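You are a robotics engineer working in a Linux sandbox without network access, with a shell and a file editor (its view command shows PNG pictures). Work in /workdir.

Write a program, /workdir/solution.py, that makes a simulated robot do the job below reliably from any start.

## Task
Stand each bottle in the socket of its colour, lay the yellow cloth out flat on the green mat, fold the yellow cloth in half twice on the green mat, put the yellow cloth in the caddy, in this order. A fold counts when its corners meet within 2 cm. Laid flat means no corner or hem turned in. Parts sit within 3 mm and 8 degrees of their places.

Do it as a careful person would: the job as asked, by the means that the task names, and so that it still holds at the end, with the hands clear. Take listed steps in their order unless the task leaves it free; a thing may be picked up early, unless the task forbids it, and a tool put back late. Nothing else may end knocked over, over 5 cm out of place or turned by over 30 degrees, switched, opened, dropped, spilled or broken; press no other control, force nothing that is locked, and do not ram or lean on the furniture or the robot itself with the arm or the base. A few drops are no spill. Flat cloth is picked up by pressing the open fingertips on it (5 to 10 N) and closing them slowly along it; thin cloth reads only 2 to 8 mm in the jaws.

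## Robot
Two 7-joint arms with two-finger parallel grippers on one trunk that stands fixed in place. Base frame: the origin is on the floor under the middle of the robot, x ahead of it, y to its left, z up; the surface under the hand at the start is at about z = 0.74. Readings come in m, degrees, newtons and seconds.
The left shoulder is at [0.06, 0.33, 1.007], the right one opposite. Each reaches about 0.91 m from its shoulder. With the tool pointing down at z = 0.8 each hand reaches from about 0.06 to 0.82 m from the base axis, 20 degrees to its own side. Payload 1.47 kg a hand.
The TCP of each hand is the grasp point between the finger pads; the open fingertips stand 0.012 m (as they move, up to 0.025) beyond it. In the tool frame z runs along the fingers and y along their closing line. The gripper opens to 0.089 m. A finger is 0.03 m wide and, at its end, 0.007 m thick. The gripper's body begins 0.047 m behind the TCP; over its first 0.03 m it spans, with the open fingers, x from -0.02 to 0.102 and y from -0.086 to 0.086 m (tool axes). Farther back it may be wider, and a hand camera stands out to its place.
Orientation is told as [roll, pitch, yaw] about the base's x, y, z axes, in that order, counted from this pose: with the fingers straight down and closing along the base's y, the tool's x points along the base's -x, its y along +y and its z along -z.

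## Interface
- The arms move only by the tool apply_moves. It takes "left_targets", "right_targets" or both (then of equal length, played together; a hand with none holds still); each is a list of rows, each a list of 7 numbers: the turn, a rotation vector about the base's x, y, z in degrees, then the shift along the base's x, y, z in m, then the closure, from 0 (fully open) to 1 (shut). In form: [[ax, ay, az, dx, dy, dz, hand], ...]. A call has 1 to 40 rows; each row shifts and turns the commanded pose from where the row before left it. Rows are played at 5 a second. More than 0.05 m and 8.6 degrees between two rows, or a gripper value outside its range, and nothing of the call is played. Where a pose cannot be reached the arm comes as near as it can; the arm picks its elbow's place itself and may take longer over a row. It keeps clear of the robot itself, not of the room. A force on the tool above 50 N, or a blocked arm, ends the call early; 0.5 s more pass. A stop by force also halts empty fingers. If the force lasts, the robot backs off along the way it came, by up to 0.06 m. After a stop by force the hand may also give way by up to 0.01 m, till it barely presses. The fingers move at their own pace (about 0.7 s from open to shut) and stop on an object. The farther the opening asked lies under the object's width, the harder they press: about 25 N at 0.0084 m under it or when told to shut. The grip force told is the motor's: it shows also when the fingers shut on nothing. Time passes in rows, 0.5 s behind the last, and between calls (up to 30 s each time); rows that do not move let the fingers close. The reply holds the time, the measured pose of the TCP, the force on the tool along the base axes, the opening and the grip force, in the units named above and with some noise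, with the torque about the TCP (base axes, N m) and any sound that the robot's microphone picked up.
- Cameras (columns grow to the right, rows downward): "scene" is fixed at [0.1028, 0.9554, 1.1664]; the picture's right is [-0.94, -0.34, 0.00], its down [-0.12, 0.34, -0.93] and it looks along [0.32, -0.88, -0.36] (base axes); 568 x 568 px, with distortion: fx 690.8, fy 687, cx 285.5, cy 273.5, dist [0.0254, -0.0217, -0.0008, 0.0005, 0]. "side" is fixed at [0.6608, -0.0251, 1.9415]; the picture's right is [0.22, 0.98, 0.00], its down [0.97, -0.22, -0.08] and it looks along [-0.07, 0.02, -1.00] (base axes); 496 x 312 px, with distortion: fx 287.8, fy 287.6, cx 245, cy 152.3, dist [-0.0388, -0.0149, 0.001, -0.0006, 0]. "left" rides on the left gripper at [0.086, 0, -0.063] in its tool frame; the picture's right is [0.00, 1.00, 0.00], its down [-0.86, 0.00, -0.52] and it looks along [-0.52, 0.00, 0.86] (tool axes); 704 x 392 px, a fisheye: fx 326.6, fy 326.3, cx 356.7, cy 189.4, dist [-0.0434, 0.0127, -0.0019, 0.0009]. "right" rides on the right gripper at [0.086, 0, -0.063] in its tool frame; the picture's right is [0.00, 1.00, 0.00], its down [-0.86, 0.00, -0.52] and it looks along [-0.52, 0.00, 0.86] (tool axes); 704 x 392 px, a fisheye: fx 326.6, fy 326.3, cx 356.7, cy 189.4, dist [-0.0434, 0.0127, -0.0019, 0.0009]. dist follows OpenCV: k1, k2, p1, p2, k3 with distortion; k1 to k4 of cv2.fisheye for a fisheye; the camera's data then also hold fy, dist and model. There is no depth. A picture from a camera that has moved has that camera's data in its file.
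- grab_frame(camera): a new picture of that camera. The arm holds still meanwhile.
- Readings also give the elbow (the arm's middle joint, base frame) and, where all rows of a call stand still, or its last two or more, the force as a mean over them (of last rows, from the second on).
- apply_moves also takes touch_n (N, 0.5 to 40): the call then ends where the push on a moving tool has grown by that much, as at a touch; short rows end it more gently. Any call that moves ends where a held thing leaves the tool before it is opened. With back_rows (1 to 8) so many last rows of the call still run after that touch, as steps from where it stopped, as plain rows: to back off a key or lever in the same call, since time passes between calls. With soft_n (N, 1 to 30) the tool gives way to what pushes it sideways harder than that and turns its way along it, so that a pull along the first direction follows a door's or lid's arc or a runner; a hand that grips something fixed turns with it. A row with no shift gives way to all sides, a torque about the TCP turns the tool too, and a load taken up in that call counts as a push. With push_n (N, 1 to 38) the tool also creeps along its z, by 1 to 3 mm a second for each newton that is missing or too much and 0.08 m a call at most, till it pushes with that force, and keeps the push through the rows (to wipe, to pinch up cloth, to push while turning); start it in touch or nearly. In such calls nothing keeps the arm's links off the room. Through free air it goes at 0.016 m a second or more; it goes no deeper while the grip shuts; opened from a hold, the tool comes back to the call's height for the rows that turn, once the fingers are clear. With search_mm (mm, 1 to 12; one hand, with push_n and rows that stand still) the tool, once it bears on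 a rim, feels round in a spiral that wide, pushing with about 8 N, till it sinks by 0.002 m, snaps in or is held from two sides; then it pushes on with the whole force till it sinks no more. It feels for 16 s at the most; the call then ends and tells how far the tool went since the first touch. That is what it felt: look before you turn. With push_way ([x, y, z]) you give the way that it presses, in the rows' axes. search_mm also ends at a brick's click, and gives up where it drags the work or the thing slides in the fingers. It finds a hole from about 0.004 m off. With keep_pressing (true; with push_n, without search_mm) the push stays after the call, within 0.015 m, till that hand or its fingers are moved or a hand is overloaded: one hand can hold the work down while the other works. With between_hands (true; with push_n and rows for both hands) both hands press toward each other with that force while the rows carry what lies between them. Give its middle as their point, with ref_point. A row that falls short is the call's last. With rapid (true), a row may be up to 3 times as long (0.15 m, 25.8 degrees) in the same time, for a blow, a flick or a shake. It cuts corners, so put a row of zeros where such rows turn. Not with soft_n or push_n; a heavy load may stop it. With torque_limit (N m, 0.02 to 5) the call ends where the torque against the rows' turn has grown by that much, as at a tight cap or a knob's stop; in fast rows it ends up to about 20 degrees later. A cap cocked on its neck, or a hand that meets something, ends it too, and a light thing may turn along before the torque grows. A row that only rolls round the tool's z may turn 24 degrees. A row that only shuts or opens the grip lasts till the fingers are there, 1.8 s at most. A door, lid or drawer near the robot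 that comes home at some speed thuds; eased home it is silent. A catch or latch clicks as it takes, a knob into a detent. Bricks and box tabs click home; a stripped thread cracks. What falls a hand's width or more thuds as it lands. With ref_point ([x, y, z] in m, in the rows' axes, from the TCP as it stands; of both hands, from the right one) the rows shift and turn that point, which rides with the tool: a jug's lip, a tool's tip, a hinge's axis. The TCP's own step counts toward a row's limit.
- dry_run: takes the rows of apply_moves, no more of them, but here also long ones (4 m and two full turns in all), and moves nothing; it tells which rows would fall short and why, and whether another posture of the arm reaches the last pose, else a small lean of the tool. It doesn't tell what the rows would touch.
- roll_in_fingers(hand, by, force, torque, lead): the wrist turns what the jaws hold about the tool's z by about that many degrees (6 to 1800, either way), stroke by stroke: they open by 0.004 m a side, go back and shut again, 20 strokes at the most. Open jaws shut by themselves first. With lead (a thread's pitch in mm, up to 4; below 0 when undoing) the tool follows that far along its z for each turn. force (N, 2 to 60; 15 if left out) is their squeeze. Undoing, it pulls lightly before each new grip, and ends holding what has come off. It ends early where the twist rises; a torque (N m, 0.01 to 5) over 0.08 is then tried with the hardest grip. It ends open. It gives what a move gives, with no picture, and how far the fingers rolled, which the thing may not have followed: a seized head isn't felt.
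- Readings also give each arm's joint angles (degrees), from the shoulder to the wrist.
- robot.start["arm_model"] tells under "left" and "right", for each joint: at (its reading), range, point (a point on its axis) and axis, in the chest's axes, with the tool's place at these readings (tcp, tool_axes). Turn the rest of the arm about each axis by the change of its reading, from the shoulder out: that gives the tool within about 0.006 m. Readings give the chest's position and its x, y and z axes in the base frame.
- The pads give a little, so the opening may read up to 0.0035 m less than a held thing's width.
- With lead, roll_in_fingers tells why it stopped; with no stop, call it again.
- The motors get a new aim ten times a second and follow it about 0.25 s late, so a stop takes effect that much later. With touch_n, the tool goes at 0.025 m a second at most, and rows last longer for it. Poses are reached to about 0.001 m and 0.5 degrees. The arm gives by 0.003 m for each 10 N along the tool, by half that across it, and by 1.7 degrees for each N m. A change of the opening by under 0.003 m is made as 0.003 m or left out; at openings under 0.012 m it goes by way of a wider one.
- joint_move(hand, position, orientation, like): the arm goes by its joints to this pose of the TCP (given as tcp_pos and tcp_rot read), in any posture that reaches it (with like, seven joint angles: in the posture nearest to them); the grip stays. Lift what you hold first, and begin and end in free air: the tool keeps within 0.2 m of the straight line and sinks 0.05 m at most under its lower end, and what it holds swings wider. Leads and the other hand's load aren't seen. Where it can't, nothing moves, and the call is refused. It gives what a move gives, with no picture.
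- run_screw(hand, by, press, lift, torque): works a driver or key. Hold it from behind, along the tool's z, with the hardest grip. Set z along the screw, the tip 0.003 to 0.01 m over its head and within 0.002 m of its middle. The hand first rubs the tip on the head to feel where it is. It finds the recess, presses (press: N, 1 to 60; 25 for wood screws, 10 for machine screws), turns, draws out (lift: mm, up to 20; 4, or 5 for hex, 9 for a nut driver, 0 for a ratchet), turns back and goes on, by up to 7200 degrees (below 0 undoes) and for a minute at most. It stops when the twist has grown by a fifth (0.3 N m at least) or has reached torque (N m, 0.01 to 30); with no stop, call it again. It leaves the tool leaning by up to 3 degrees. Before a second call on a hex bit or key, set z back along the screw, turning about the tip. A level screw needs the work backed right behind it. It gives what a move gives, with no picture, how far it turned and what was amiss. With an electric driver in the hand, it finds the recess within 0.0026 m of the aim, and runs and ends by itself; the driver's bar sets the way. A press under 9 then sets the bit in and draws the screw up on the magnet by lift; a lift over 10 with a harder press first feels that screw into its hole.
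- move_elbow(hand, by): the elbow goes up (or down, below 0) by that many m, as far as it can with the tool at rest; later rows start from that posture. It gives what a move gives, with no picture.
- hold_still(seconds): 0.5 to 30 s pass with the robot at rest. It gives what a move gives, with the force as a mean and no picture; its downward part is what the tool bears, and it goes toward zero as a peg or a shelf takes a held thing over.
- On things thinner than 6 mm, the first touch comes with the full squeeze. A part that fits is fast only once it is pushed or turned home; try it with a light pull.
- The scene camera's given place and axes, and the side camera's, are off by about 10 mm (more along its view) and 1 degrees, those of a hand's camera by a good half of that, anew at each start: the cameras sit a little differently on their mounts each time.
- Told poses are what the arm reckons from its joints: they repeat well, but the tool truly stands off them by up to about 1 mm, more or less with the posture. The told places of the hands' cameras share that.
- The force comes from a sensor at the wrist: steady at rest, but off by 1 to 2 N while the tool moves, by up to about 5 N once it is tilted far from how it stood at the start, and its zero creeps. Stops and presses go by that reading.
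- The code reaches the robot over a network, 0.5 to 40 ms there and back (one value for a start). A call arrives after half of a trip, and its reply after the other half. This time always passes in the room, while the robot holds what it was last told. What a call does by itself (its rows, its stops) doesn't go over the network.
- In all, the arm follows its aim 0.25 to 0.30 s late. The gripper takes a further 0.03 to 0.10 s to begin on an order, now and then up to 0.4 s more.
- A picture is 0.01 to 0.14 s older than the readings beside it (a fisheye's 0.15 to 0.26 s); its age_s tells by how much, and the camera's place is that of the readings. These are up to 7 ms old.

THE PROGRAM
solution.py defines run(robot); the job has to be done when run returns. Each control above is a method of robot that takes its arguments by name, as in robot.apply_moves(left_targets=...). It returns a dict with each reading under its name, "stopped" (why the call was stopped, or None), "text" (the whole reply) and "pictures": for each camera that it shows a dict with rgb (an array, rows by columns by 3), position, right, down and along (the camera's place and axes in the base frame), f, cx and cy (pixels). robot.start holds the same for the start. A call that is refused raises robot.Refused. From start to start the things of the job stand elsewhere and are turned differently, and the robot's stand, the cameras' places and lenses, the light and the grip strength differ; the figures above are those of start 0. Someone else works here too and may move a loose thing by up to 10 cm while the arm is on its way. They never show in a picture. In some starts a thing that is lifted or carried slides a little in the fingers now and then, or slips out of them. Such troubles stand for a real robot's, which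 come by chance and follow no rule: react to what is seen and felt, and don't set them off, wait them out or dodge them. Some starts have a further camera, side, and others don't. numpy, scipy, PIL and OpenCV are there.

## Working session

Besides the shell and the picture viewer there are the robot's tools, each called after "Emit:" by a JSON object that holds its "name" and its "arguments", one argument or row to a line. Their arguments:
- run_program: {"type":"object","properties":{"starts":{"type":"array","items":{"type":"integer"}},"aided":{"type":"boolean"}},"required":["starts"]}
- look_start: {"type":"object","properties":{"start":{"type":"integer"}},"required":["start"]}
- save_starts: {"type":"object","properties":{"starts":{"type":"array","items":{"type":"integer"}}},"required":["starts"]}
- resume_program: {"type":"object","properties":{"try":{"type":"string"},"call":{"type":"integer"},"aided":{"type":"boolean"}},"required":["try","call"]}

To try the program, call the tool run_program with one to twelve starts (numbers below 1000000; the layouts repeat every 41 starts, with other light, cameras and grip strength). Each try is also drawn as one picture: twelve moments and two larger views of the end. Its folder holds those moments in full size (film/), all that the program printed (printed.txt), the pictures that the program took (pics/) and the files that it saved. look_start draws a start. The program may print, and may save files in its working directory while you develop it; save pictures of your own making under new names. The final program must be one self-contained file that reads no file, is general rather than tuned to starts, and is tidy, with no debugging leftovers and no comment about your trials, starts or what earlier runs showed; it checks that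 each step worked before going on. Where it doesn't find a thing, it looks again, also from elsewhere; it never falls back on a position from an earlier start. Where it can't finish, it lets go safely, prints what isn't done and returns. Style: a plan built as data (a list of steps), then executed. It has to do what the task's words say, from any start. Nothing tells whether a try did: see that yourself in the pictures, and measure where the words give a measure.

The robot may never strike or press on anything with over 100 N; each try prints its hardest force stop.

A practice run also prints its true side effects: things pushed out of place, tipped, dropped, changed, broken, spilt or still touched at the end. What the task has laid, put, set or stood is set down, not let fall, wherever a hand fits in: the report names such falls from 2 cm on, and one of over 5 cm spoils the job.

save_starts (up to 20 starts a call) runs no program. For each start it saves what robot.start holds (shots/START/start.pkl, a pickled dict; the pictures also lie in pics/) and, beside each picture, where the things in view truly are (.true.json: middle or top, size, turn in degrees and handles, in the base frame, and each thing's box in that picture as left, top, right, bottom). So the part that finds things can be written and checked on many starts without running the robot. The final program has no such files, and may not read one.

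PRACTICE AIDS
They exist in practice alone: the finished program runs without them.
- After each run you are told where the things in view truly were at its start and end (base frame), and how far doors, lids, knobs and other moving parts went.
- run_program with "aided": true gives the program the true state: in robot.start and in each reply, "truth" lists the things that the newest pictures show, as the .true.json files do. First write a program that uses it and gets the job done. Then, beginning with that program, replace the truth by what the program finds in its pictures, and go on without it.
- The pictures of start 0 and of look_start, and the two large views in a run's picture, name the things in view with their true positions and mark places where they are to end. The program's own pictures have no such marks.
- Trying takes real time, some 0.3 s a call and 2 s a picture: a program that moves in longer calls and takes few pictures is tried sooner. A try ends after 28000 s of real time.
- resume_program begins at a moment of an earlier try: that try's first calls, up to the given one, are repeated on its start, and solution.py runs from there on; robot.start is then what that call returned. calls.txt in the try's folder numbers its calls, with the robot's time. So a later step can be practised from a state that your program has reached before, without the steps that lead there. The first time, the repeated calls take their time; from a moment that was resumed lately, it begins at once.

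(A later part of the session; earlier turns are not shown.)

```bash
cd /workdir; ls; wc -l dev/src/*; cat dev/mk.sh; cat dev/src/10_core.py
```

```text
__pycache__
dev
pics
runs
shots
solution.py
start0
  460 dev/src/10_core.py
  223 dev/src/20_caddy.py
  150 dev/src/25_cloth.py
   95 dev/src/30_job.py
  135 dev/src/40_bottles.py
   77 dev/src/45_room.py
  222 dev/src/50_spread.py
  119 dev/src/60_fold.py
   83 dev/src/70_plan.py
 1564 total
#!/bin/bash
# mk.sh [extra files]: build dev/sol.py from the parts; with extras also solution.py = parts + extras
cd /workdir; cat dev/src/*.py > dev/sol.py
if [ $# -gt 0 ]; then cat dev/sol.py dev/dbg.py "$@" > solution.py; fi
"""Stand the bottles in their sockets, spread the cloth, fold it twice and put it in the caddy."""
from collections import Counter
from contextlib import suppress
from dataclasses import dataclass, field, replace
from itertools import permutations
from typing import Callable

import cv2
import numpy as np
from scipy import ndimage
from scipy.optimize import least_squares
from scipy.spatial.transform import Rotation

TABLE = 0.74
UP = np.array([0.0, 0.0, 1.0])
HANDS = ("left", "right")
SIDE = {"left": 1, "right": -1}
OTHER = {"left": "right", "right": "left"}
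SHOULDER = {"left": np.array([0.06, 0.33, 1.007]), "right": np.array([0.06, -0.33, 1.007])}
ELBOW_OUT = {"left": 0.6, "right": 0.40}    # how far to its side each elbow may swing
ELBOW_LOW = 1.02                            # with the elbow that high the forearm clears the bottles
JOINT_MARGINS = (30, 6, 45, 6, 6, 6, 6)     # how far from its ends each joint is kept
HOVER = 0.145                               # fingertips that high clear every bottle
OPEN = 0.089
TIP = 0.025                                 # from the TCP to the tips of the shut fingers
FINGERS_DOWN = np.diag([-1.0, 1.0, -1.0])


class Trouble(Exception):
    """A step did not come out as it should."""


# ---------------------------------------------------------------- geometry

def vec(*values):
    return np.array(values, float)


def norm(v):
    return np.linalg.norm(v, axis=-1)


def unit(v):
    v = np.asarray(v, float)
    return v / np.maximum(norm(v), 1e-12)[..., None]


def heading(degrees):
    a = np.radians(degrees)
    return np.stack([np.cos(a), np.sin(a)], axis=-1)


def bearing(v):
    return float(np.degrees(np.arctan2(v[1], v[0])))


def across(v):
    """The level vector a quarter turn to the left of v."""
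    return np.stack([-v[..., 1], v[..., 0]], axis=-1)


def turned(points, degrees):
    c, s = heading(degrees)
    return np.asarray(points, float) @ np.array([[c, s], [-s, c]])


def at(xy, height=0.0):
    """Points that far above the table."""
    xy = np.asarray(xy, float)[..., :2]
    return np.concatenate([xy, np.zeros(xy.shape[:-1] + (1,)) + TABLE + height], axis=-1)


def wrap(degrees, middle=0.0):
    return (degrees - middle + 180.0) % 360.0 - 180.0 + middle


def to_segment(points, a, b):
    """Distances of points from the segment a-b."""
    t = np.clip((points - a) @ (b - a) / max((b - a) @ (b - a), 1e-12), 0, 1)
    return norm(points - a - t[..., None] * (b - a))


@dataclass
class Pose:
    """Place of the shut fingertips, turn about the vertical, the level way in which the
    fingers lean (its length in degrees) and the opening (None: as it is)."""
    tip: np.ndarray
    yaw: float
    lean: np.ndarray = field(default_factory=lambda: np.zeros(2))
    gap: float = None

    @property
    def axes(self):
        tilt = Rotation.from_rotvec([self.lean[1], -self.lean[0], 0.0], degrees=True)
        return (tilt * Rotation.from_euler("z", self.yaw, degrees=True)).as_matrix() @ FINGERS_DOWN

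    @property
    def tcp(self):
        return self.tip - TIP * self.axes[:, 2]

    def shifted(self, by, **changes):
        return replace(self, tip=self.tip + by, **changes)

    def toward(self, other, t):
        return Pose(self.tip + t * (other.tip - self.tip), self.yaw + t * (other.yaw - self.yaw),
                    self.lean + t * (other.lean - self.lean), self.gap + t * (other.gap - self.gap))


def extension(hand, pose):
    """The distance from the shoulder to the wrist at this pose."""
    along = pose.axes[:, 2]
    flange = pose.tcp - 0.247 * along - SHOULDER[hand]
    way = unit(flange) - 0.2 * UP
    return norm(flange - 0.076 * unit(way - along * (way @ along)))


def slack(hand, pose):
    """How much farther the arm could stretch or fold at this pose."""
    length = extension(hand, pose)
    return min(0.632 - length, length - 0.18)


def reachable(hand, pose):
    """The pose with as little lean, away from the shoulder or toward it, added as the arm needs."""
    outward = unit(pose.tip[:2] - SHOULDER[hand][:2]) * np.sign(extension(hand, pose) - 0.4)
    for extra in range(60):
        leaning = replace(pose, lean=pose.lean + extra * outward)
        if slack(hand, leaning) > 0:
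            break
    return leaning


def gripper_boxes(gap):
    """Boxes that hold one half of the gripper, in the tool's axes."""
    half = (gap or 0.0) / 2
    return np.array([((-0.015, half, -0.030), (0.015, half + 0.011, TIP)),
                     ((-0.016, half, -0.047), (0.016, half + 0.030, -0.030)),
                     ((-0.020, 0.0, -0.130), (0.020, half + 0.048, -0.047)),
                     ((-0.038, 0.0, -0.300), (0.038, 0.055, -0.050)),
                     ((0.0, 0.0, -0.130), (0.105, 0.030, -0.047)),
                     ((-0.062, 0.0, -0.130), (0.0, 0.030, -0.083))])


def gripper_points(pose):
    """Points all over the gripper at this pose."""
    shares = np.moveaxis(np.mgrid[0:1:3j, 0:1:2j, 0:1:4j], 0, -1).reshape(-1, 1, 3)
    low, high = np.moveaxis(gripper_boxes(pose.gap), 1, 0)
    points = (low + shares * (high - low)).reshape(-1, 3)
    return pose.tcp + np.vstack([points, points * (1, -1, 1)]) @ pose.axes.T


def clearance(pose, points):
    """The least distance between the gripper at this pose and these points."""
    q = (points - pose.tcp) @ pose.axes
    q[:, 1] = abs(q[:, 1])
    boxes = gripper_boxes(pose.gap)
    beyond = np.maximum(boxes[:, 0] - q[:, None], q[:, None] - boxes[:, 1])
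    return float((norm(beyond.clip(0)) + beyond.max(axis=2).clip(None, 0)).min(initial=1.0))


def easy_yaw(hand, tip):
    """The yaw at which the last joint stands in the middle of its range."""
    return bearing(tip[:2] - SHOULDER[hand][:2]) + 180.0 * SIDE[hand]


def yaw_fits(hand, pose, margin=15.0):
    return abs(pose.yaw - easy_yaw(hand, pose.tip)) < 180.0 - margin


# ---------------------------------------------------------------- cameras

class View:
    """A picture with its camera. mount corrects the told camera: a turn and a shift in its axes."""

    def __init__(self, picture, mount):
        self.rgb = np.ascontiguousarray(picture["rgb"])
        u, _, vt = np.linalg.svd(np.array([picture[k] for k in ("right", "down", "along")], float).T)
        self.told_axes, self.told_place = u @ vt, np.array(picture["position"], float)
        self.focus = vec(picture["f"], picture.get("fy", picture["f"]))
        self.centre = vec(picture["cx"], picture["cy"])
        self.dist = np.array(picture["dist"], float)
        self.mount = mount
        hsv = cv2.cvtColor(cv2.GaussianBlur(self.rgb, (0, 0), 0.7).astype(np.float32) / 255, cv2.COLOR_RGB2HSV)
        self.hue, self.sat, self.val = cv2.split(hsv)
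        self.mat = (abs(self.hue - 118) < 52) & (self.sat > 0.08) & (self.sat < 0.36) & (self.val > 0.2)
        self.mat_rgb = np.median(self.rgb[self.mat], axis=0) if self.mat.sum() > 2000 else vec(105, 122, 102)
        self.mat_level = self.mat_rgb.max() / 255

    @property
    def axes(self):
        return self.told_axes @ Rotation.from_rotvec(self.mount[:3]).as_matrix()

    @property
    def place(self):
        return self.told_place + self.told_axes @ self.mount[3:]

    def project(self, points):
        q = (np.asarray(points, float) - self.place) @ self.axes
        r = np.hypot(q[..., 0], q[..., 1]) + 1e-12
        t = np.minimum(np.arctan2(r, q[..., 2]), 1.6)
        stretch = t * (1 + t * t * np.polyval(self.dist[::-1], t * t)) / r
        return q[..., :2] * stretch[..., None] * self.focus + self.centre

    def rays(self, pixels):
        n = (np.asarray(pixels, float) - self.centre) / self.focus
        t = seen = np.maximum(norm(n), 1e-9)
        for _ in range(6):
            t = seen / (1 + t * t * np.polyval(self.dist[::-1], t * t))
        q = np.concatenate([n * (np.sin(t) / seen)[..., None], np.cos(t)[..., None]], axis=-1)
        return q @ self.axes.T

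    def hit(self, pixels, height=0.0):
        rays = self.rays(pixels)
        return self.place + rays * ((TABLE + height - self.place[2]) / rays[..., 2])[..., None]

    def inside(self, pixels):
        rows, columns = self.hue.shape
        return ((pixels > 2) & (pixels < (columns - 3, rows - 3))).all(axis=-1) & (norm(pixels - self.centre) < 340)

    def clear(self, pixels):
        """Which pixels lie inside and are not hidden by the hand's own, nearly shut fingers."""
        below = pixels[..., 1] - self.centre[1] - 20
        wedge = (below > 0) & (abs(pixels[..., 0] - self.centre[0]) < 70 + 0.5 * below + 2 * (below - 110).clip(0))
        return self.inside(pixels) & ~wedge

    def tones(self):
        """How much more red and how much less blue than the mat each pixel is."""
        tone = np.log((cv2.GaussianBlur(self.rgb.astype(np.float32), (0, 0), 0.7) + 4) / (self.mat_rgb + 4))
        return tone[..., 0] - tone[..., 1], tone[..., 1] - tone[..., 2]

    def colour(self, hue):
        """How much each pixel is of that strong hue (None: white), from 0 to 1."""
        if hue is None:
            bright = np.clip((self.val * (1 - self.sat) / self.mat_level - 0.85) / 0.25, 0, 1)
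            return bright * np.clip((0.36 - self.sat) / 0.08, 0, 1) * ~self.mat
        width = 7 if 15 < hue < 60 else 15
        near = np.clip((width + 4 - abs(wrap(self.hue - hue))) / 4, 0, 1)
        return near * np.clip((self.sat - (0.58 if 15 < hue < 60 else 0.38)) / 0.08, 0, 1) * (self.val > 0.1)


def sample(image, pixels):
    """The image at these pixels (any shape of at least two axes); 0 outside."""
    if not pixels.size:
        return np.zeros(pixels.shape[:-1] + image.shape[2:])
    grid = pixels.reshape(-1, pixels.shape[-2], 2).astype(np.float32)
    out = cv2.remap(image.astype(np.float32), grid[..., 0], grid[..., 1], cv2.INTER_LINEAR)
    return out.reshape(pixels.shape[:-1] + image.shape[2:])


class Grid:
    """A level raster over the table: rows along x, columns along y."""

    def __init__(self, low, high, cell):
        self.low, self.cell = np.asarray(low, float), cell
        self.shape = tuple(int(n) for n in np.round((np.asarray(high) - self.low) / cell))
        self.xy = self.low + cell * np.moveaxis(np.indices(self.shape), 0, -1)

    def index(self, xy):
        return (np.asarray(xy)[..., :2] - self.low) / self.cell

    def read(self, image, xy, outside=0.0):
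        index = np.moveaxis(self.index(xy), -1, 0)
        values = ndimage.map_coordinates(image.astype(float), index.reshape(2, -1), order=1, cval=outside)
        return values.reshape(index.shape[1:])

    def ring_mean(self, image, inner, outer):
        n = int(outer / self.cell) + 1
        r = self.cell * np.hypot(*np.mgrid[-n:n + 1, -n:n + 1])
        kernel = ((r >= inner) & (r <= outer)).astype(np.float32)
        return cv2.filter2D(image.astype(np.float32), -1, kernel / kernel.sum())

    def peak(self, image):
        index = np.unravel_index(np.argmax(image), self.shape)
        return self.xy[index].copy(), float(image[index])


# ---------------------------------------------------------------- arms

class Chain:
    """An arm's joints, to foresee which postures a way of the hand leads through."""

    def __init__(self, hand, model, chest):
        self.hand = hand
        self.zero, self.range = np.array(model["at"]), np.array(model["range"])
        self.points, self.lines = np.array(model["point"]) + chest, unit(model["axis"])
        self.tcp, self.axes = np.array(model["tcp"]) + chest, np.array(model["tool_axes"]).T

    def solve(self, angles):
        """The TCP, the tool's axes, the Jacobian, and the places of the elbow and of its housing."""
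        turn, shift, points, lines = np.eye(3), np.zeros(3), [], []
        for point, line, angle in zip(self.points, self.lines, np.radians(angles - self.zero)):
            points.append(turn @ point + shift)
            lines.append(turn @ line)
            turn = turn @ cv2.Rodrigues(line * angle)[0]
            shift = points[-1] - turn @ point
        tcp = turn @ self.tcp + shift
        jacobian = np.hstack([np.cross(lines, tcp - np.array(points)), lines]).T
        return tcp, turn @ self.axes, jacobian, np.array([points[3], points[3] - 0.095 * lines[3]])

    def track(self, angles, tcp, axes):
        for _ in range(2):
            here, turn, jacobian, _ = self.solve(angles)
            miss = np.append(tcp - here, cv2.Rodrigues(axes @ turn.T)[0])
            angles = angles + np.degrees(jacobian.T @ np.linalg.solve(jacobian @ jacobian.T + 1e-5 * np.eye(6), miss))
        return angles

    def swivels(self, start):
        """Other postures for the same pose of the tool, that the joints reach with the tool straying and sinking little."""
        tcp, axes = self.solve(start)[:2]
        mirrored = self.track(wrap(start * vec(1, -1, 1, 1, 1, 1, 1) + vec(180, 0, 180, 0, 0, 0, 0)), tcp, axes)
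        ends = [(angles, sign * np.linalg.svd(self.solve(angles)[2])[2][-1]) for angles in (start, mirrored) for sign in (1, -1)]
        for _ in range(24):
            for k, (angles, way) in enumerate(ends):
                free = np.linalg.svd(self.solve(angles)[2])[2][-1]
                way = free * np.sign(free @ way)
                ends[k] = angles, _ = self.track(angles + 12 * way, tcp, axes), way
                strays = np.array([self.solve(start + t * (angles - start))[0] - tcp for t in (0.25, 0.5, 0.75)])
                if norm(strays).max() < 0.09 and -strays[:, 2].min() < max(tcp[2] - TIP - TABLE - HOVER, 0.008):
                    yield angles

    def strains(self, angles, path):
        """For each pose: above 0 where a joint comes to its end, or the elbow too far in, out or down."""
        side = SIDE[self.hand]
        for pose in path:
            angles = self.track(angles, pose.tcp, pose.axes)
            beyond = (np.maximum(angles - self.range[:, 1], self.range[:, 0] - angles) + JOINT_MARGINS).max()
            elbow = self.solve(angles)[3]
            inward = min(0.17, 0.2 + 0.4 * side * pose.tcp[1]) - side * elbow[0, 1]
            outward = (side * elbow[:, 1]).max() - ELBOW_OUT[self.hand]
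            yield max(outward, 0.3 * inward, ELBOW_LOW - elbow[:, 2].min(), 0.001 * beyond)

    def best_posture(self, angles, path):
        """The posture from which the arm gets farthest along the path unstrained (None: this one), and how far."""
        def rate(angles):
            worst = np.maximum.accumulate(list(self.strains(angles, path)))
            return int((worst <= 0).sum()), -worst[min((worst <= 0).sum() + 2, len(path) - 1)]

        best, rating = None, rate(angles)
        if rating[0] < len(path):
            rating = (rating[0], rating[1] + 0.005)
            for other in self.swivels(angles):
                rating, best = max((rating, best), (rate(other), other), key=lambda option: option[0])
                if rating > (len(path), 0.015):
                    break
        return best, rating[0]


def between(start, goal, count):
    goal = replace(goal, gap=start.gap) if goal.gap is None else goal
    return [start.toward(goal, k / count) for k in range(1, count + 1)]


def rows_needed(start, goal, step, turn):
    swing = np.hypot(goal.yaw - start.yaw, norm(goal.lean - start.lean))
    return max(1, int(np.ceil(max(norm(goal.tip - start.tip) / step, swing / turn))))


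class Arms:
    """Moves the hands through poses and takes their pictures."""

    def __init__(self, robot):
        self.robot, self.reply = robot, robot.start
        self.asked_gap = {h: 0.0 if self.reply[h + "_finger_force"] > 2 else min(self.gap(h), OPEN) for h in HANDS}
        self.mount = {h: np.zeros(6) for h in HANDS}
        self.chain = {h: Chain(h, robot.start["arm_model"][h], robot.start["chest position"]) for h in HANDS}

    def angles(self, hand):
        return np.array(self.reply[hand + "_joint angles"])

    def gap(self, hand):
        return self.reply[hand + "_finger_gap"]

    def holds(self, hand):
        return self.asked_gap[hand] == 0 and self.gap(hand) > 0.0005

    def pose(self, hand):
        turn = Rotation.from_euler("xyz", self.reply[hand + "_tcp_rot"], degrees=True)
        along = turn.apply(-UP)
        lean = unit(along[:2]) * np.degrees(np.arccos(np.clip(-along[2], -1, 1)))
        tip = np.array(self.reply[hand + "_tcp_pos"]) + TIP * along
        level = Rotation.from_rotvec([-lean[1], lean[0], 0.0], degrees=True) * turn
        yaw = wrap(bearing(level.apply([1.0, 0.0, 0.0])), easy_yaw(hand, tip) + SIDE[hand] * self.angles(hand)[6])
        return Pose(tip, yaw, lean, self.asked_gap[hand])

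    @property
    def touched(self):
        return "as was asked" in self.reply["text"]

    @property
    def lost(self):
        return "left the tool" in self.reply["text"]

    def play(self, rows, **options):
        """Plays rows (turn, shift, opening) for each hand, until they end or are stopped."""
        count = len(next(iter(rows.values())))
        for first in range(0, count, 40):
            part = {h: r[first:first + 40] for h, r in rows.items()}
            targets = {h + "_targets": [[*map(float, row[:6]), float(np.clip(1 - row[6] / OPEN, 0, 1))] for row in r]
                       for h, r in part.items()}
            self.reply = self.robot.apply_moves(**targets, **options)
            self.asked_gap.update({h: r[-1][6] for h, r in part.items()})
            if self.reply["stopped"]:
                if not (self.touched or self.lost):
                    raise Trouble(self.reply["stopped"])
                return
            if "would meet" in self.reply["text"] or "out of reach" in self.reply["text"]:
                raise Trouble("an arm fell short of its way")

    def paths(self, ways, step, turn):
        """The poses, row by row and all hands in step, from where the hands are through their ways."""
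        ways = {h: w if isinstance(w, list) else [w] for h, w in ways.items()}
        paths = {h: [self.pose(h)] for h in ways}
        for goals in zip(*ways.values()):
            count = max(rows_needed(paths[h][-1], goal, step, turn) for h, goal in zip(ways, goals))
            for h, goal in zip(ways, goals):
                paths[h] += between(paths[h][-1], goal, count)
        return paths

    def follow(self, paths, rest=0, **options):
        rows = {h: [[*Rotation.from_matrix(b.axes @ a.axes.T).as_rotvec(degrees=True), *(b.tcp - a.tcp), b.gap]
                    for a, b in zip(path, path[1:])] for h, path in paths.items()}
        self.play({h: r + [[0] * 6 + [r[-1][6]]] * rest for h, r in rows.items()}, **options)

    def go(self, ways, step=0.04, turn=7.5, **options):
        """Takes each hand through its poses, and rests for so many rows."""
        self.follow(self.paths(ways, step, turn), **options)

    def tuck(self, hand, way):
        """In free air: swings the elbow to where it stays tucked in along that way. Tells for how many rows it does."""
        posture, count = self.chain[hand].best_posture(self.angles(hand), self.paths({hand: way}, 0.05, 12)[hand][1:])
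        if posture is not None:
            self.reply = self.robot.joint_move(hand=hand, position=self.reply[hand + "_tcp_pos"],
                                               orientation=self.reply[hand + "_tcp_rot"], like=posture.tolist())
        return count

    def travel(self, ways, rest=0):
        """go, for empty hands in free air: in as many legs as it takes to keep the elbows tucked in."""
        paths = self.paths(ways, 0.04, 7.5)
        while len(next(iter(paths.values()))) > 1:
            count = max(min(self.tuck(hand, path[1:]) for hand, path in paths.items()), 3)
            last = count + 1 >= len(next(iter(paths.values())))
            self.follow({h: path[:count + 1] for h, path in paths.items()}, rest=rest * last)
            paths = {h: path[count:] for h, path in paths.items()}

    def set_gap(self, hands, gap, rest=0):
        self.play({h: [[0] * 6 + [gap]] * (1 + rest) for h in hands})

    def look(self, hand):
        return View(self.robot.grab_frame(camera=hand)["pictures"][hand], self.mount[hand])

    def viewpoint(self, hand, xy, height, yaw, lean=22.0, gap=OPEN):
        """A pose, the fingers that high, from which the hand's camera looks at xy."""
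        pose = Pose(at(xy, height), yaw, -lean * heading(yaw), gap)
        for _ in range(3):
            leaning = reachable(hand, pose)
            camera = leaning.tcp + leaning.axes @ vec(0.086, 0, -0.063)
            along = leaning.axes @ vec(-0.45, 0, 0.89)
            miss = np.asarray(xy) - (camera + along * (TABLE - camera[2]) / along[2])[:2]
            pose = pose.shifted(np.append(0.7 * miss, 0))
        return reachable(hand, pose)
```

```bash
cd /workdir; cat dev/src/25_cloth.py dev/src/30_job.py
```

```text
# ---------------------------------------------------------------- seeing the mat and the cloth

CLOTH = 0.31                                # the length of the cloth's hems
MAT = vec(0.54, 0.75)


def largest(mask):
    labels, count = ndimage.label(mask)
    return labels == 1 + np.argmax(np.bincount(labels.ravel(), minlength=2)[1:]) if count else mask


def find_mat(views):
    """The mat's near right and far left corners, by its near and left edges, or None."""
    grid = Grid((0.1, -0.5), (1.0, 0.7), 0.003)
    seen = np.zeros(grid.shape, bool)
    for view in views:
        red, yellow = view.tones()
        pixels = view.project(at(grid.xy))
        seen |= (sample(np.hypot(red, yellow) < 0.09, pixels) > 0.5) & view.inside(pixels)
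    xy = grid.xy[largest(ndimage.binary_opening(seen, iterations=3))]
    if len(xy) * grid.cell ** 2 < 0.08:
        return None
    near_right = vec(np.percentile(xy[:, 0], 0.5) - 0.002, np.percentile(xy[:, 1], 99.5) + 0.002 - MAT[1])
    return near_right, near_right + MAT


def fit_line(points):
    """A point on the best line through these points, its direction from first to last, and the largest miss."""
    middle = points.mean(axis=0)
    way = np.linalg.svd(points - middle, full_matrices=False)[2][0]
    way = way * np.sign(way @ (points[-1] - points[0]) or 1)
    return middle, way, float(abs((points - middle) @ across(way)).max())


def crossing(first, second):
    (a, u, _), (b, v, _) = first, second
    return a + u * ((b - a) @ across(v)) / (u @ across(v) or 1e-9)


@dataclass
class Corner:
    """A point of the cloth's outline that may be one of its own corners."""
    place: np.ndarray
    inward: np.ndarray
    angle: float
    index: int                              # along the outline
    promise: float


class Cloth:
    """The cloth's footprint: the spots that the nearest view shows yellow, where the others roughly agree."""
    STEP = 0.002

    def __init__(self, views, mat, height=0.002):
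        self.grid = grid = Grid((0.1, -0.35), (0.95, 0.8), 0.0015)
        on_mat = ((grid.xy > mat[0] + 0.008) & (grid.xy < mat[1] - 0.008)).all(axis=-1)
        nearest, mask, agreed = np.full(grid.shape, 9.0), np.zeros(grid.shape, bool), np.ones(grid.shape, bool)
        for view in views:
            pixels = view.project(at(grid.xy, height))
            red, yellow, light = (sample(image, pixels) for image in (*view.tones(), view.val))
            own = (yellow > 0.40) | ndimage.binary_erosion(on_mat & (red > 0.18) & (yellow > 0.08))
            own &= (red > 0.02) & (red < 0.34 + 0.17 * yellow) & (light > 0.1)
            distance = np.where(view.clear(pixels), norm(grid.xy - view.place[:2]), 9.0)
            mask = np.where(distance < nearest, own, mask)
            agreed &= ndimage.binary_dilation(own | (distance > 0.5), iterations=4)
            nearest = np.minimum(nearest, distance)
        unseen = nearest > 1
        self.mask = ndimage.binary_fill_holes(largest(ndimage.binary_opening(mask & agreed)))
        self.area = self.mask.sum() * grid.cell ** 2
        self.found = self.area > 0.06 * CLOTH ** 2
        if self.found:
            self.whole = not (ndimage.binary_dilation(self.mask, iterations=2) & unseen).any()
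            self.middle = grid.xy[self.mask].mean(axis=0)
            self.outline = self.trace()
            back, ahead = (unit(np.roll(self.outline, k, axis=0) - self.outline) for k in (10, -10))
            self.angles = np.degrees(np.arctan2((across(ahead) * back).sum(axis=1), (ahead * back).sum(axis=1))) % 360

    def trace(self):
        """The outline in even steps, counterclockwise."""
        contour = max(cv2.findContours(np.uint8(self.mask), cv2.RETR_EXTERNAL, cv2.CHAIN_APPROX_NONE)[0], key=len)
        points = self.grid.low + self.grid.cell * contour[:, 0, ::-1]
        points = points if cv2.contourArea(np.float32(points), True) > 0 else points[::-1]
        points = ndimage.gaussian_filter1d(points, 0.8, axis=0, mode="wrap")
        points = np.vstack([points, points[:1]])
        run = np.append(0, np.cumsum(norm(np.diff(points, axis=0))))
        steps = np.arange(0, run[-1] - self.STEP / 2, self.STEP)
        return np.column_stack([np.interp(steps, run, points[:, k]) for k in (0, 1)])

    def stretch(self, index, start, end):
        """The outline between two distances from one of its points."""
        count = round(abs(end - start) / self.STEP) + 1
        return self.outline[(index + np.round(np.linspace(start, end, count) / self.STEP).astype(int)) % len(self.outline)]

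    def covers(self, xy):
        return self.grid.read(self.mask, xy) > 0.5

    def corners(self):
        """The outline's sharp, outward turns, counterclockwise."""
        angle, found = self.angles, []
        for index in np.flatnonzero((angle == ndimage.minimum_filter1d(angle, 21, mode="wrap")) & (angle < 140)):
            sides = [fit_line(self.stretch(index, 0.006 * sign, 0.04 * sign)) for sign in (1, -1)]
            opening = (bearing(sides[1][1]) - bearing(sides[0][1])) % 360
            blunt = norm(crossing(*sides) - self.outline[index]) * np.sin(np.radians(min(opening, 90) / 2))
            doubt = (max(opening - 95, 0) / 20 + max(80 - opening, 0) / 60 + min(blunt / 0.004, 2)
                     + min(max(side[2] for side in sides) / 0.004, 1))
            found.append(Corner(self.outline[index], heading(bearing(sides[0][1]) + opening / 2), opening, index, 3 - doubt))
        return found

    def hem_promise(self, first, second):
        """How much the outline from one corner on to another looks like one hem."""
        angles = np.roll(self.angles, -first.index)[:(second.index - first.index) % len(self.angles)]
        length, span = len(angles) * self.STEP, norm(second.place - first.place)
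        kinks = (abs(angles[10:-10] - 175) - 15).clip(0).sum() / 10
        return 8 * min(span, CLOTH) - 30 * max(span - CLOTH - 0.015, 0) - 15 * max(length - CLOTH - 0.02, 0) - kinks / 30

    def box(self):
        """The corners, counterclockwise, of the four straight sides that fit the outline."""
        corners = cv2.boxPoints(cv2.minAreaRect(np.float32(self.outline * 1000))).astype(float) / 1000
        corners = corners if cv2.contourArea(np.float32(corners), True) > 0 else corners[::-1]
        for reach in (0.03, 0.012):
            lines = []
            for a, b in zip(corners, np.roll(corners, -1, axis=0)):
                along, aside = (self.outline - a) @ unit(b - a), (self.outline - a) @ across(unit(b - a))
                near = np.flatnonzero((abs(along / norm(b - a) - 0.5) < 0.38) & (abs(aside) < reach))
                lines.append(fit_line(self.outline[near[np.argsort(along[near])]] if len(near) > 15 else np.array([a, b])))
            corners = np.array([crossing(lines[k - 1], lines[k]) for k in range(4)])
        return corners

    def flaw(self):
        """How far the outline is off its box at the worst."""
        box = self.box()
        rim = np.vstack([np.linspace(a, b, 100, endpoint=False) for a, b in zip(box, np.roll(box, -1, axis=0))])
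        apart = norm(rim[:, None] - self.outline)
        return max(apart.min(axis=0).max(), apart.min(axis=1).max())

    def corner_flaws(self):
        """The corners of its box, each with how far the cloth stays off it."""
        return [(corner, norm(self.outline - corner).min()) for corner in self.box()]

    def sides(self):
        """The lengths of its box's sides, the shortest first."""
        box = self.box()
        return np.sort(norm(box - np.roll(box, 1, axis=0)))

    def fits(self, width, length, under, over, flaw):
        """Whether it is a rectangle of that size, within these bounds."""
        beyond = self.sides() - (width, width, length, length)
        return self.whole and ((-under < beyond) & (beyond < over)).all() and self.flaw() < flaw


# ---------------------------------------------------------------- the job

OWN_SIDE = {"left": (0.0, 0.6), "right": (-0.3, 0.15)}     # the y's at which a hand clears the resting one
OUTLOOKS = ((0.0, 0.0), (-0.06, -0.06), (0.05, 0.05))       # where to look from next, when a look has not done


def above(hand, pose, height=HOVER):
    return reachable(hand, replace(pose, tip=at(pose.tip, height)))


class Job:
    """What is known of the table, and the hands that work on it."""

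    def __init__(self, robot):
        self.arms = Arms(robot)
        self.mat = None
        self.caddy = None
        self.home = None                    # where the caddy stood at first
        self.bottles = {}
        self.cloth = None
        self.aim = None                     # where the cloth is to be looked for
        self.surveys = 0
        self.spreads = []                   # the cloth's area before each spreading
        self.laid_by = []                   # where the hands let go of it after the last one
        self.touch_ups = 0                  # how often it has been smoothed since

    def rest_pose(self, hand):
        tip = vec(0.36, 0.46, 0.98) if hand == "left" else vec(0.27, -0.32, 1.0)
        return Pose(tip, 180.0 * SIDE[hand], vec(0, 0), OPEN)

    def rise(self, *hands, height=0.2):
        poses = {h: self.arms.pose(h) for h in hands}
        low = {h: above(h, p, height) for h, p in poses.items() if p.tip[2] < TABLE + height - 0.005}
        if low:
            self.arms.travel(low)

    def rest(self, hand):
        if norm(self.arms.pose(hand).tip - self.rest_pose(hand).tip) > 0.02:
            self.rise(hand)
            self.arms.travel({hand: self.rest_pose(hand)})

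    def look_from(self, hand, xy, height=0.2, yaw=180.0):
        self.rest(OTHER[hand])
        self.rise(hand)
        pose = self.arms.viewpoint(hand, xy, height, yaw * SIDE[hand])
        pose.tip[1] = np.clip(pose.tip[1], *OWN_SIDE[hand])
        self.arms.travel({hand: reachable(hand, pose)}, rest=2)
        return self.arms.look(hand)

    def look_with_both(self, xy, apart, gap):
        self.rise(*HANDS)
        self.arms.travel({h: self.arms.viewpoint(h, xy + vec(0, SIDE[h] * apart / 2), 0.32, 180.0 * SIDE[h], gap=gap)
                          for h in HANDS}, rest=2)
        return [self.arms.look(h) for h in HANDS]

    def look_at_cloth(self):
        """Looks at the cloth from both hands, again and from elsewhere until all of it shows."""
        xy, self.cloth = self.mat[0] + (0.2, MAT[1] - 0.2) if self.aim is None else self.aim, None
        for aside in (*OUTLOOKS, (0.0, -0.25), (0.0, 0.0)):
            cloth = Cloth(self.look_with_both(np.clip(xy + aside, (0.34, -0.05), (0.6, 0.4)), 0.34, 0.014), self.mat)
            if cloth.found:
                self.cloth = cloth
                self.aim = xy = cloth.middle
                if cloth.whole:
                    break
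        if not self.cloth:
            raise Trouble("the cloth is not to be seen")


def survey(job):
    """Finds the mat, the caddy and the bottles, and sets the hands' cameras right by the caddy's rings."""
    aside = vec(*OUTLOOKS[job.surveys % len(OUTLOOKS)])
    job.surveys += 1
    job.bottles = {}
    views = job.look_with_both(vec(0.52, 0.05) + aside, 0.4, OPEN)
    guesses = [caddy for caddy in (job.caddy, spot_caddy(views)) if caddy is not None]
    job.caddy = None
    if not guesses:
        raise Trouble("the caddy is not to be seen")
    caddy, _ = max((fit_caddy(views, guess) for guess in guesses), key=lambda fit: fit[1])
    middle = in_caddy(caddy, (0.04, -0.04)) + aside / 2
    for hand in HANDS[::-1]:
        for yaw, outward in ((250, 0.06), (160, 0.0), (70, 0.0)):
            views.append(job.look_from(hand, middle + vec(0, outward * SIDE[hand]), yaw=yaw))
    caddy, edges = fit_caddy(views, caddy, list(job.arms.mount.values()))
    job.mat = find_mat(views[:2])
    if edges < 600 or job.mat is None:
        job.arms.mount = {hand: np.zeros(6) for hand in HANDS}
        raise Trouble("the caddy or the mat is not to be seen")
    job.caddy, job.home = caddy, caddy if job.home is None else job.home
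    job.bottles = find_bottles(views[2:], caddy[:2], 0.3)
    if len(job.bottles) < len(BOTTLES):
        raise Trouble("a bottle is not to be seen")
```

```bash
cd /workdir; cat dev/src/50_spread.py
```

```text
# ---------------------------------------------------------------- handling the cloth

CORNER_GAP, CORNER_DEPTH = 0.045, 0.016
HANG = 0.35                                 # fingertips that high hold a hem with the cloth clear of the table


def obstacles(job):
    """Points on the bottles and along the caddy's rim."""
    corners = caddy_corners(job.caddy)
    rim = np.vstack([np.linspace(a, b, 25) for a, b in zip(corners, np.roll(corners, -1, axis=0))])
    return np.vstack([bottle_points(job.bottles), at(rim, RIM), at(rim, RIM / 2)])


def lane(job):
    """The y of the middle of the strip of the mat that the cloth is worked on."""
    left, right = job.mat[1][1], caddy_corners(job.caddy)[:, 1].max()
    return max(left - 0.03 - CLOTH / 2, right + 0.06 + CLOTH / 2)


def pinch_pose(hand, xy, yaw, gap, points):
    """The pose of the open fingertips on the table round xy that leans least, or None."""
    for lean in sorted(range(-36, 37, 4), key=abs):
        pose = Pose(at(xy + heading(yaw) * np.clip(lean / 15, -1, 1) * 0.008, 0.015 * abs(np.sin(np.radians(lean)))),
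                    yaw, lean * heading(yaw), gap)
        if slack(hand, pose) > 0.002 and yaw_fits(hand, pose) and clearance(pose, points) > 0.004:
            return pose
    return None


def press(job, poses, force, onward=()):
    """Sets the fingertips on the cloth with that force, the elbows placed for the stations that follow."""
    arms = job.arms
    if None in poses.values():
        raise Trouble("the hands can't get at the cloth")
    arms.travel({h: above(h, p) for h, p in poses.items()})
    for hand, pose in poses.items():
        arms.tuck(hand, [pose, *(station[hand] for station in onward)])
    arms.go({h: [p.shifted(0.05 * UP), p.shifted(0.014 * UP)] for h, p in poses.items()})
    arms.go({h: p.shifted(0.003 * UP) for h, p in poses.items()}, step=0.004, touch_n=3)
    arms.play({h: [[0] * 6 + [p.gap]] * 3 for h, p in poses.items()}, push_n=force, push_way=[0, 0, -1])


def pinch(job, poses, onward=()):
    """Presses the open fingertips on the cloth and closes them slowly along it."""
    press(job, poses, 7.5, onward)
    gaps = (*np.arange(max(p.gap for p in poses.values()) - 0.004, 0.011, -0.004), 0.0)
    job.arms.play({h: [[0] * 6 + [gap] for gap in gaps] for h in poses}, push_n=7.5, push_way=[0, 0, -1])
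    if not all(job.arms.holds(h) for h in poses):
        raise Trouble("the fingers missed the cloth")


def carry(job, stations, **options):
    """Takes the hands that hold the cloth through these stations."""
    hands = list(stations[0])
    job.arms.go({h: [reachable(h, replace(s[h], gap=0.0)) for s in stations] for h in hands}, **options)
    if job.arms.lost or not all(job.arms.holds(h) for h in hands):
        raise Trouble("the cloth slipped from the fingers")


def drape(job, hand):
    """Lifts the cloth clear with one hand and lays it down lengthwise in the lane."""
    pose, near, y = job.arms.pose(hand), job.mat[0][0], lane(job) - 0.08 * (hand == "right")
    tips = (at(pose.tip, max(pose.tip[2] - TABLE, 0.3)), at((near + 0.06, y), 0.47), at((near + 0.09, y), 0.34),
            at((near + 0.3, y + 0.02), 0.025))
    job.aim, job.laid_by = vec(near + 0.17, y), []
    carry(job, [{hand: Pose(tip, pose.yaw)} for tip in tips], step=0.03)
    job.arms.set_gap([hand], 0.03, rest=1)


# ---------------------------------------------------------------- spreading the cloth

@dataclass
class Grasp:
    """Both hands' poses at two corners of the cloth, and their yaws once it hangs between them."""
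    poses: dict
    yaws: dict
    corners: tuple
    worth: float


def corner_poses(hand, corner, turn, points):
    """Ways to pinch a corner that is then to be turned by about so much: (cost, pose, yaw at the end)."""
    for end in (90.0 * SIDE[hand], 270.0 * SIDE[hand]):
        for skew in (0, -15, 15, -30, 30):
            centre = corner.place + CORNER_DEPTH * corner.inward
            pose = pinch_pose(hand, centre, end - turn + skew, CORNER_GAP, points)
            if pose:
                yield abs(skew) / 60 + (norm(pose.lean) / 36) ** 2 + 0.3 * (abs(end) > 180), pose, end


def plan_grasp(job, cloth):
    """The most promising two corners that the hands can pinch, or None."""
    points, corners = obstacles(job), [c for c in cloth.corners() if c.promise > -1]
    options = []
    for first, second in permutations(corners, 2):
        held = [any(norm(corner.place - xy) < 0.07 for xy in job.laid_by) for corner in (first, second)]
        worth = first.promise + second.promise + cloth.hem_promise(first, second) - 4 * all(held)
        options += [(worth, first, second, 1), (worth - 1.0, second, first, -1)]
    best = None
    for worth, right, left, face in sorted(options, key=lambda o: -o[0]):
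        swing = wrap(90 - bearing(left.place - right.place))
        if abs(swing) > 115 or (best and worth < best.worth):
            continue
        ways = []
        for hand, corner in zip(HANDS, (left, right)):
            turn = swing + wrap(90 + 90 * face - bearing(corner.inward) - swing, -45 * face * SIDE[hand])
            ways.append(list(corner_poses(hand, corner, turn, points)))
        for (a, p, p_end), (b, q, q_end) in sorted(((x, y) for x in ways[0] for y in ways[1]), key=lambda w: w[0][0] + w[1][0]):
            if min(clearance(p, gripper_points(q)), clearance(q, gripper_points(p))) > 0.02:
                value = worth - a - b - (swing / 115) ** 2
                if not best or value > best.worth:
                    best = Grasp({"left": p, "right": q}, {"left": p_end, "right": q_end}, (left, right), value)
                break
    return best


def between_hands(yaws, x, y, span, height, turn=0, roll=0, lean=0):
    """Poses for the hands that hold a hem across the table: turned outward, leaning inward and back."""
    return {h: reachable(h, Pose(at((x, y + SIDE[h] * span / 2), height), yaws[h] + SIDE[h] * turn,
                                 vec(-lean, -SIDE[h] * roll), 0.0)) for h in HANDS}


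def spread(job, grasp):
    """Lifts the cloth by two corners, draws it taut, and pulls it onto the table over the front edge."""
    arms, near, y = job.arms, job.mat[0][0], lane(job)
    pinch(job, grasp.poses, [between_hands(grasp.yaws, 0.40, y, span, HANG, roll=28) for span in (0.2, 0.38)])
    hem = grasp.poses["left"].tip - grasp.poses["right"].tip
    eased = {h: arms.pose(h).shifted(-0.015 * SIDE[h] * unit(hem)) for h in HANDS}
    carry(job, [{h: p.shifted(lift * UP) for h, p in eased.items()} for lift in (0.02, 0.08)], step=0.03)
    span = np.clip(norm(hem) - 0.04, 0.19, 0.3)
    carry(job, [between_hands(grasp.yaws, 0.40, y, span, HANG, roll=28)])
    carry(job, [between_hands(grasp.yaws, 0.40, y, 0.44, HANG, roll=28)], step=0.003, touch_n=2)
    span = norm(arms.pose("left").tip - arms.pose("right").tip) - 0.008
    y += max(span - CLOTH, 0) / 3
    depth = CLOTH + 0.035 if span < CLOTH + 0.02 else 0.8 * CLOTH
    job.aim = vec(near + depth - CLOTH / 2, y)
    stations = [(-0.05, HANG - 0.03, 0, 28, 0), (-0.05, min(depth, CLOTH) - 0.10, 0, 28, 0), (0.07, 0.11, 20, 20, 5),
                (depth - 0.10, 0.05, 40, 15, 15), (depth - 0.01, 0.017, 45, 15, 15)]
    carry(job, [between_hands(grasp.yaws, near + x, y, span, *rest) for x, *rest in stations], step=0.03)
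    job.laid_by = [arms.pose(h).tip[:2] for h in HANDS]
    arms.set_gap(HANDS, 0.022, rest=1)
    arms.go({h: reachable(h, arms.pose(h).shifted(vec(0.012, 0.012 * SIDE[h], 0.06))) for h in HANDS}, step=0.02)


def shake_out(job):
    """Lifts the cloth by one spot near its rim and lays it down anew."""
    cloth, points = job.cloth, obstacles(job)
    corners = sorted(cloth.corners(), key=lambda c: -c.promise)
    turn = len(job.spreads) % max(len(corners), 1)
    spots = [(c.place + CORNER_DEPTH * c.inward, bearing(c.inward)) for c in corners[turn:] + corners[:turn]]
    spots += [(cloth.middle, bearing_) for bearing_ in (0, 45, 90, 135)]
    poses = ((hand, pinch_pose(hand, xy, wrap(way + 90 + flip, 180 * SIDE[hand]), CORNER_GAP, points))
             for xy, way in spots for hand in HANDS for flip in (0, 180))
    hand, pose = next(((h, p) for h, p in poses if p), ("left", None))
    job.rest(OTHER[hand])
    pinch(job, {hand: pose})
    drape(job, hand)


def draw_back(job, length):
    """Presses on the two near corners and draws the cloth toward the robot, so that the far ones trail out flat."""
    cloth, box = job.cloth, job.cloth.box()
    left, right = sorted(box[np.argsort(box[:, 0])[:2]], key=lambda corner: -corner[1])
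    way = across(unit(left - right))
    poses = {h: reachable(h, Pose(at(corner + 0.035 * unit(cloth.middle - corner)), bearing(way * -1) + 90 * SIDE[h], gap=0.0))
             for h, corner in zip(HANDS, (left, right))}
    press(job, poses, 3)
    job.arms.play({h: [[0, 0, 0, *(way * length / 8), 0, 0]] * 8 for h in HANDS}, push_n=3, push_way=[0, 0, -1])


def iron(job, corner, flaw):
    """Holds the cloth down with one fingertip while the other one, as the hand opens, strokes a corner out."""
    arms, inward, points = job.arms, unit(job.cloth.middle - corner), obstacles(job)
    stroke = min(2 * flaw + 0.028, 0.072)
    holding, yaws = corner + (stroke + 0.014) * inward, bearing(inward) + np.arange(-630, 631, 180)
    ends = ((hand, pinch_pose(hand, holding - (0.012 + stroke) / 2 * inward, yaw, 0.012 + stroke, points))
            for hand in HANDS for yaw in sorted(yaws, key=lambda y: abs(y - arms.pose(hand).yaw)))
    hand, end = next(((h, p) for h, p in ends if p), ("left", None))
    job.rest(OTHER[hand])
    job.rise(hand, height=HOVER)
    press(job, {hand: end and end.shifted(np.append(stroke / 2 * inward, 0), gap=0.012)}, 6)
    rows = [[0, 0, 0, *(-0.002 * inward), 0, gap] for gap in np.arange(0.016, end.gap + 0.001, 0.004)]
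    arms.play({hand: rows}, push_n=6, push_way=[0, 0, -1])


def flatten(job):
    """Does what brings the cloth nearer to lying flat."""
    cloth = job.cloth
    if cloth.fits(CLOTH, CLOTH, 0.025, 0.02, 0.045) and job.touch_ups < 3:
        job.touch_ups += 1
        flawed = [(corner, flaw) for corner, flaw in cloth.corner_flaws() if flaw > 0.007]
        room = min(cloth.box()[:, 0].min() - job.mat[0][0] - 0.006, 0.045)
        if room > 0.015 and job.touch_ups == 1:
            draw_back(job, room)
        else:
            for corner, flaw in flawed:
                iron(job, corner, flaw)
        return
    if cloth.area > 0.93 * CLOTH ** 2:
        job.laid_by = []
    job.touch_ups = 0
    job.spreads.append(cloth.area)
    stuck = len(job.spreads) > 3 and max(job.spreads[-3:]) < min(job.spreads[-4] + 0.03 * CLOTH ** 2, 0.93 * CLOTH ** 2)
    grasp = None if stuck else plan_grasp(job, cloth)
    if grasp:
        spread(job, grasp)
    else:
        job.spreads += [0.0] * 3
        shake_out(job)


def on_mat(job):
    box = job.cloth.box()
    return ((box > job.mat[0] - 0.008) & (box < job.mat[1] + 0.008)).all()


def lies_flat(job):
    """The more has been tried, the less is asked of the corners' tips."""
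    flaw = 0.008 + 0.001 * job.touch_ups + min(0.001 * len(job.spreads), 0.005)
    return on_mat(job) and job.cloth.fits(CLOTH, CLOTH, 0.010, 0.014, flaw)
```

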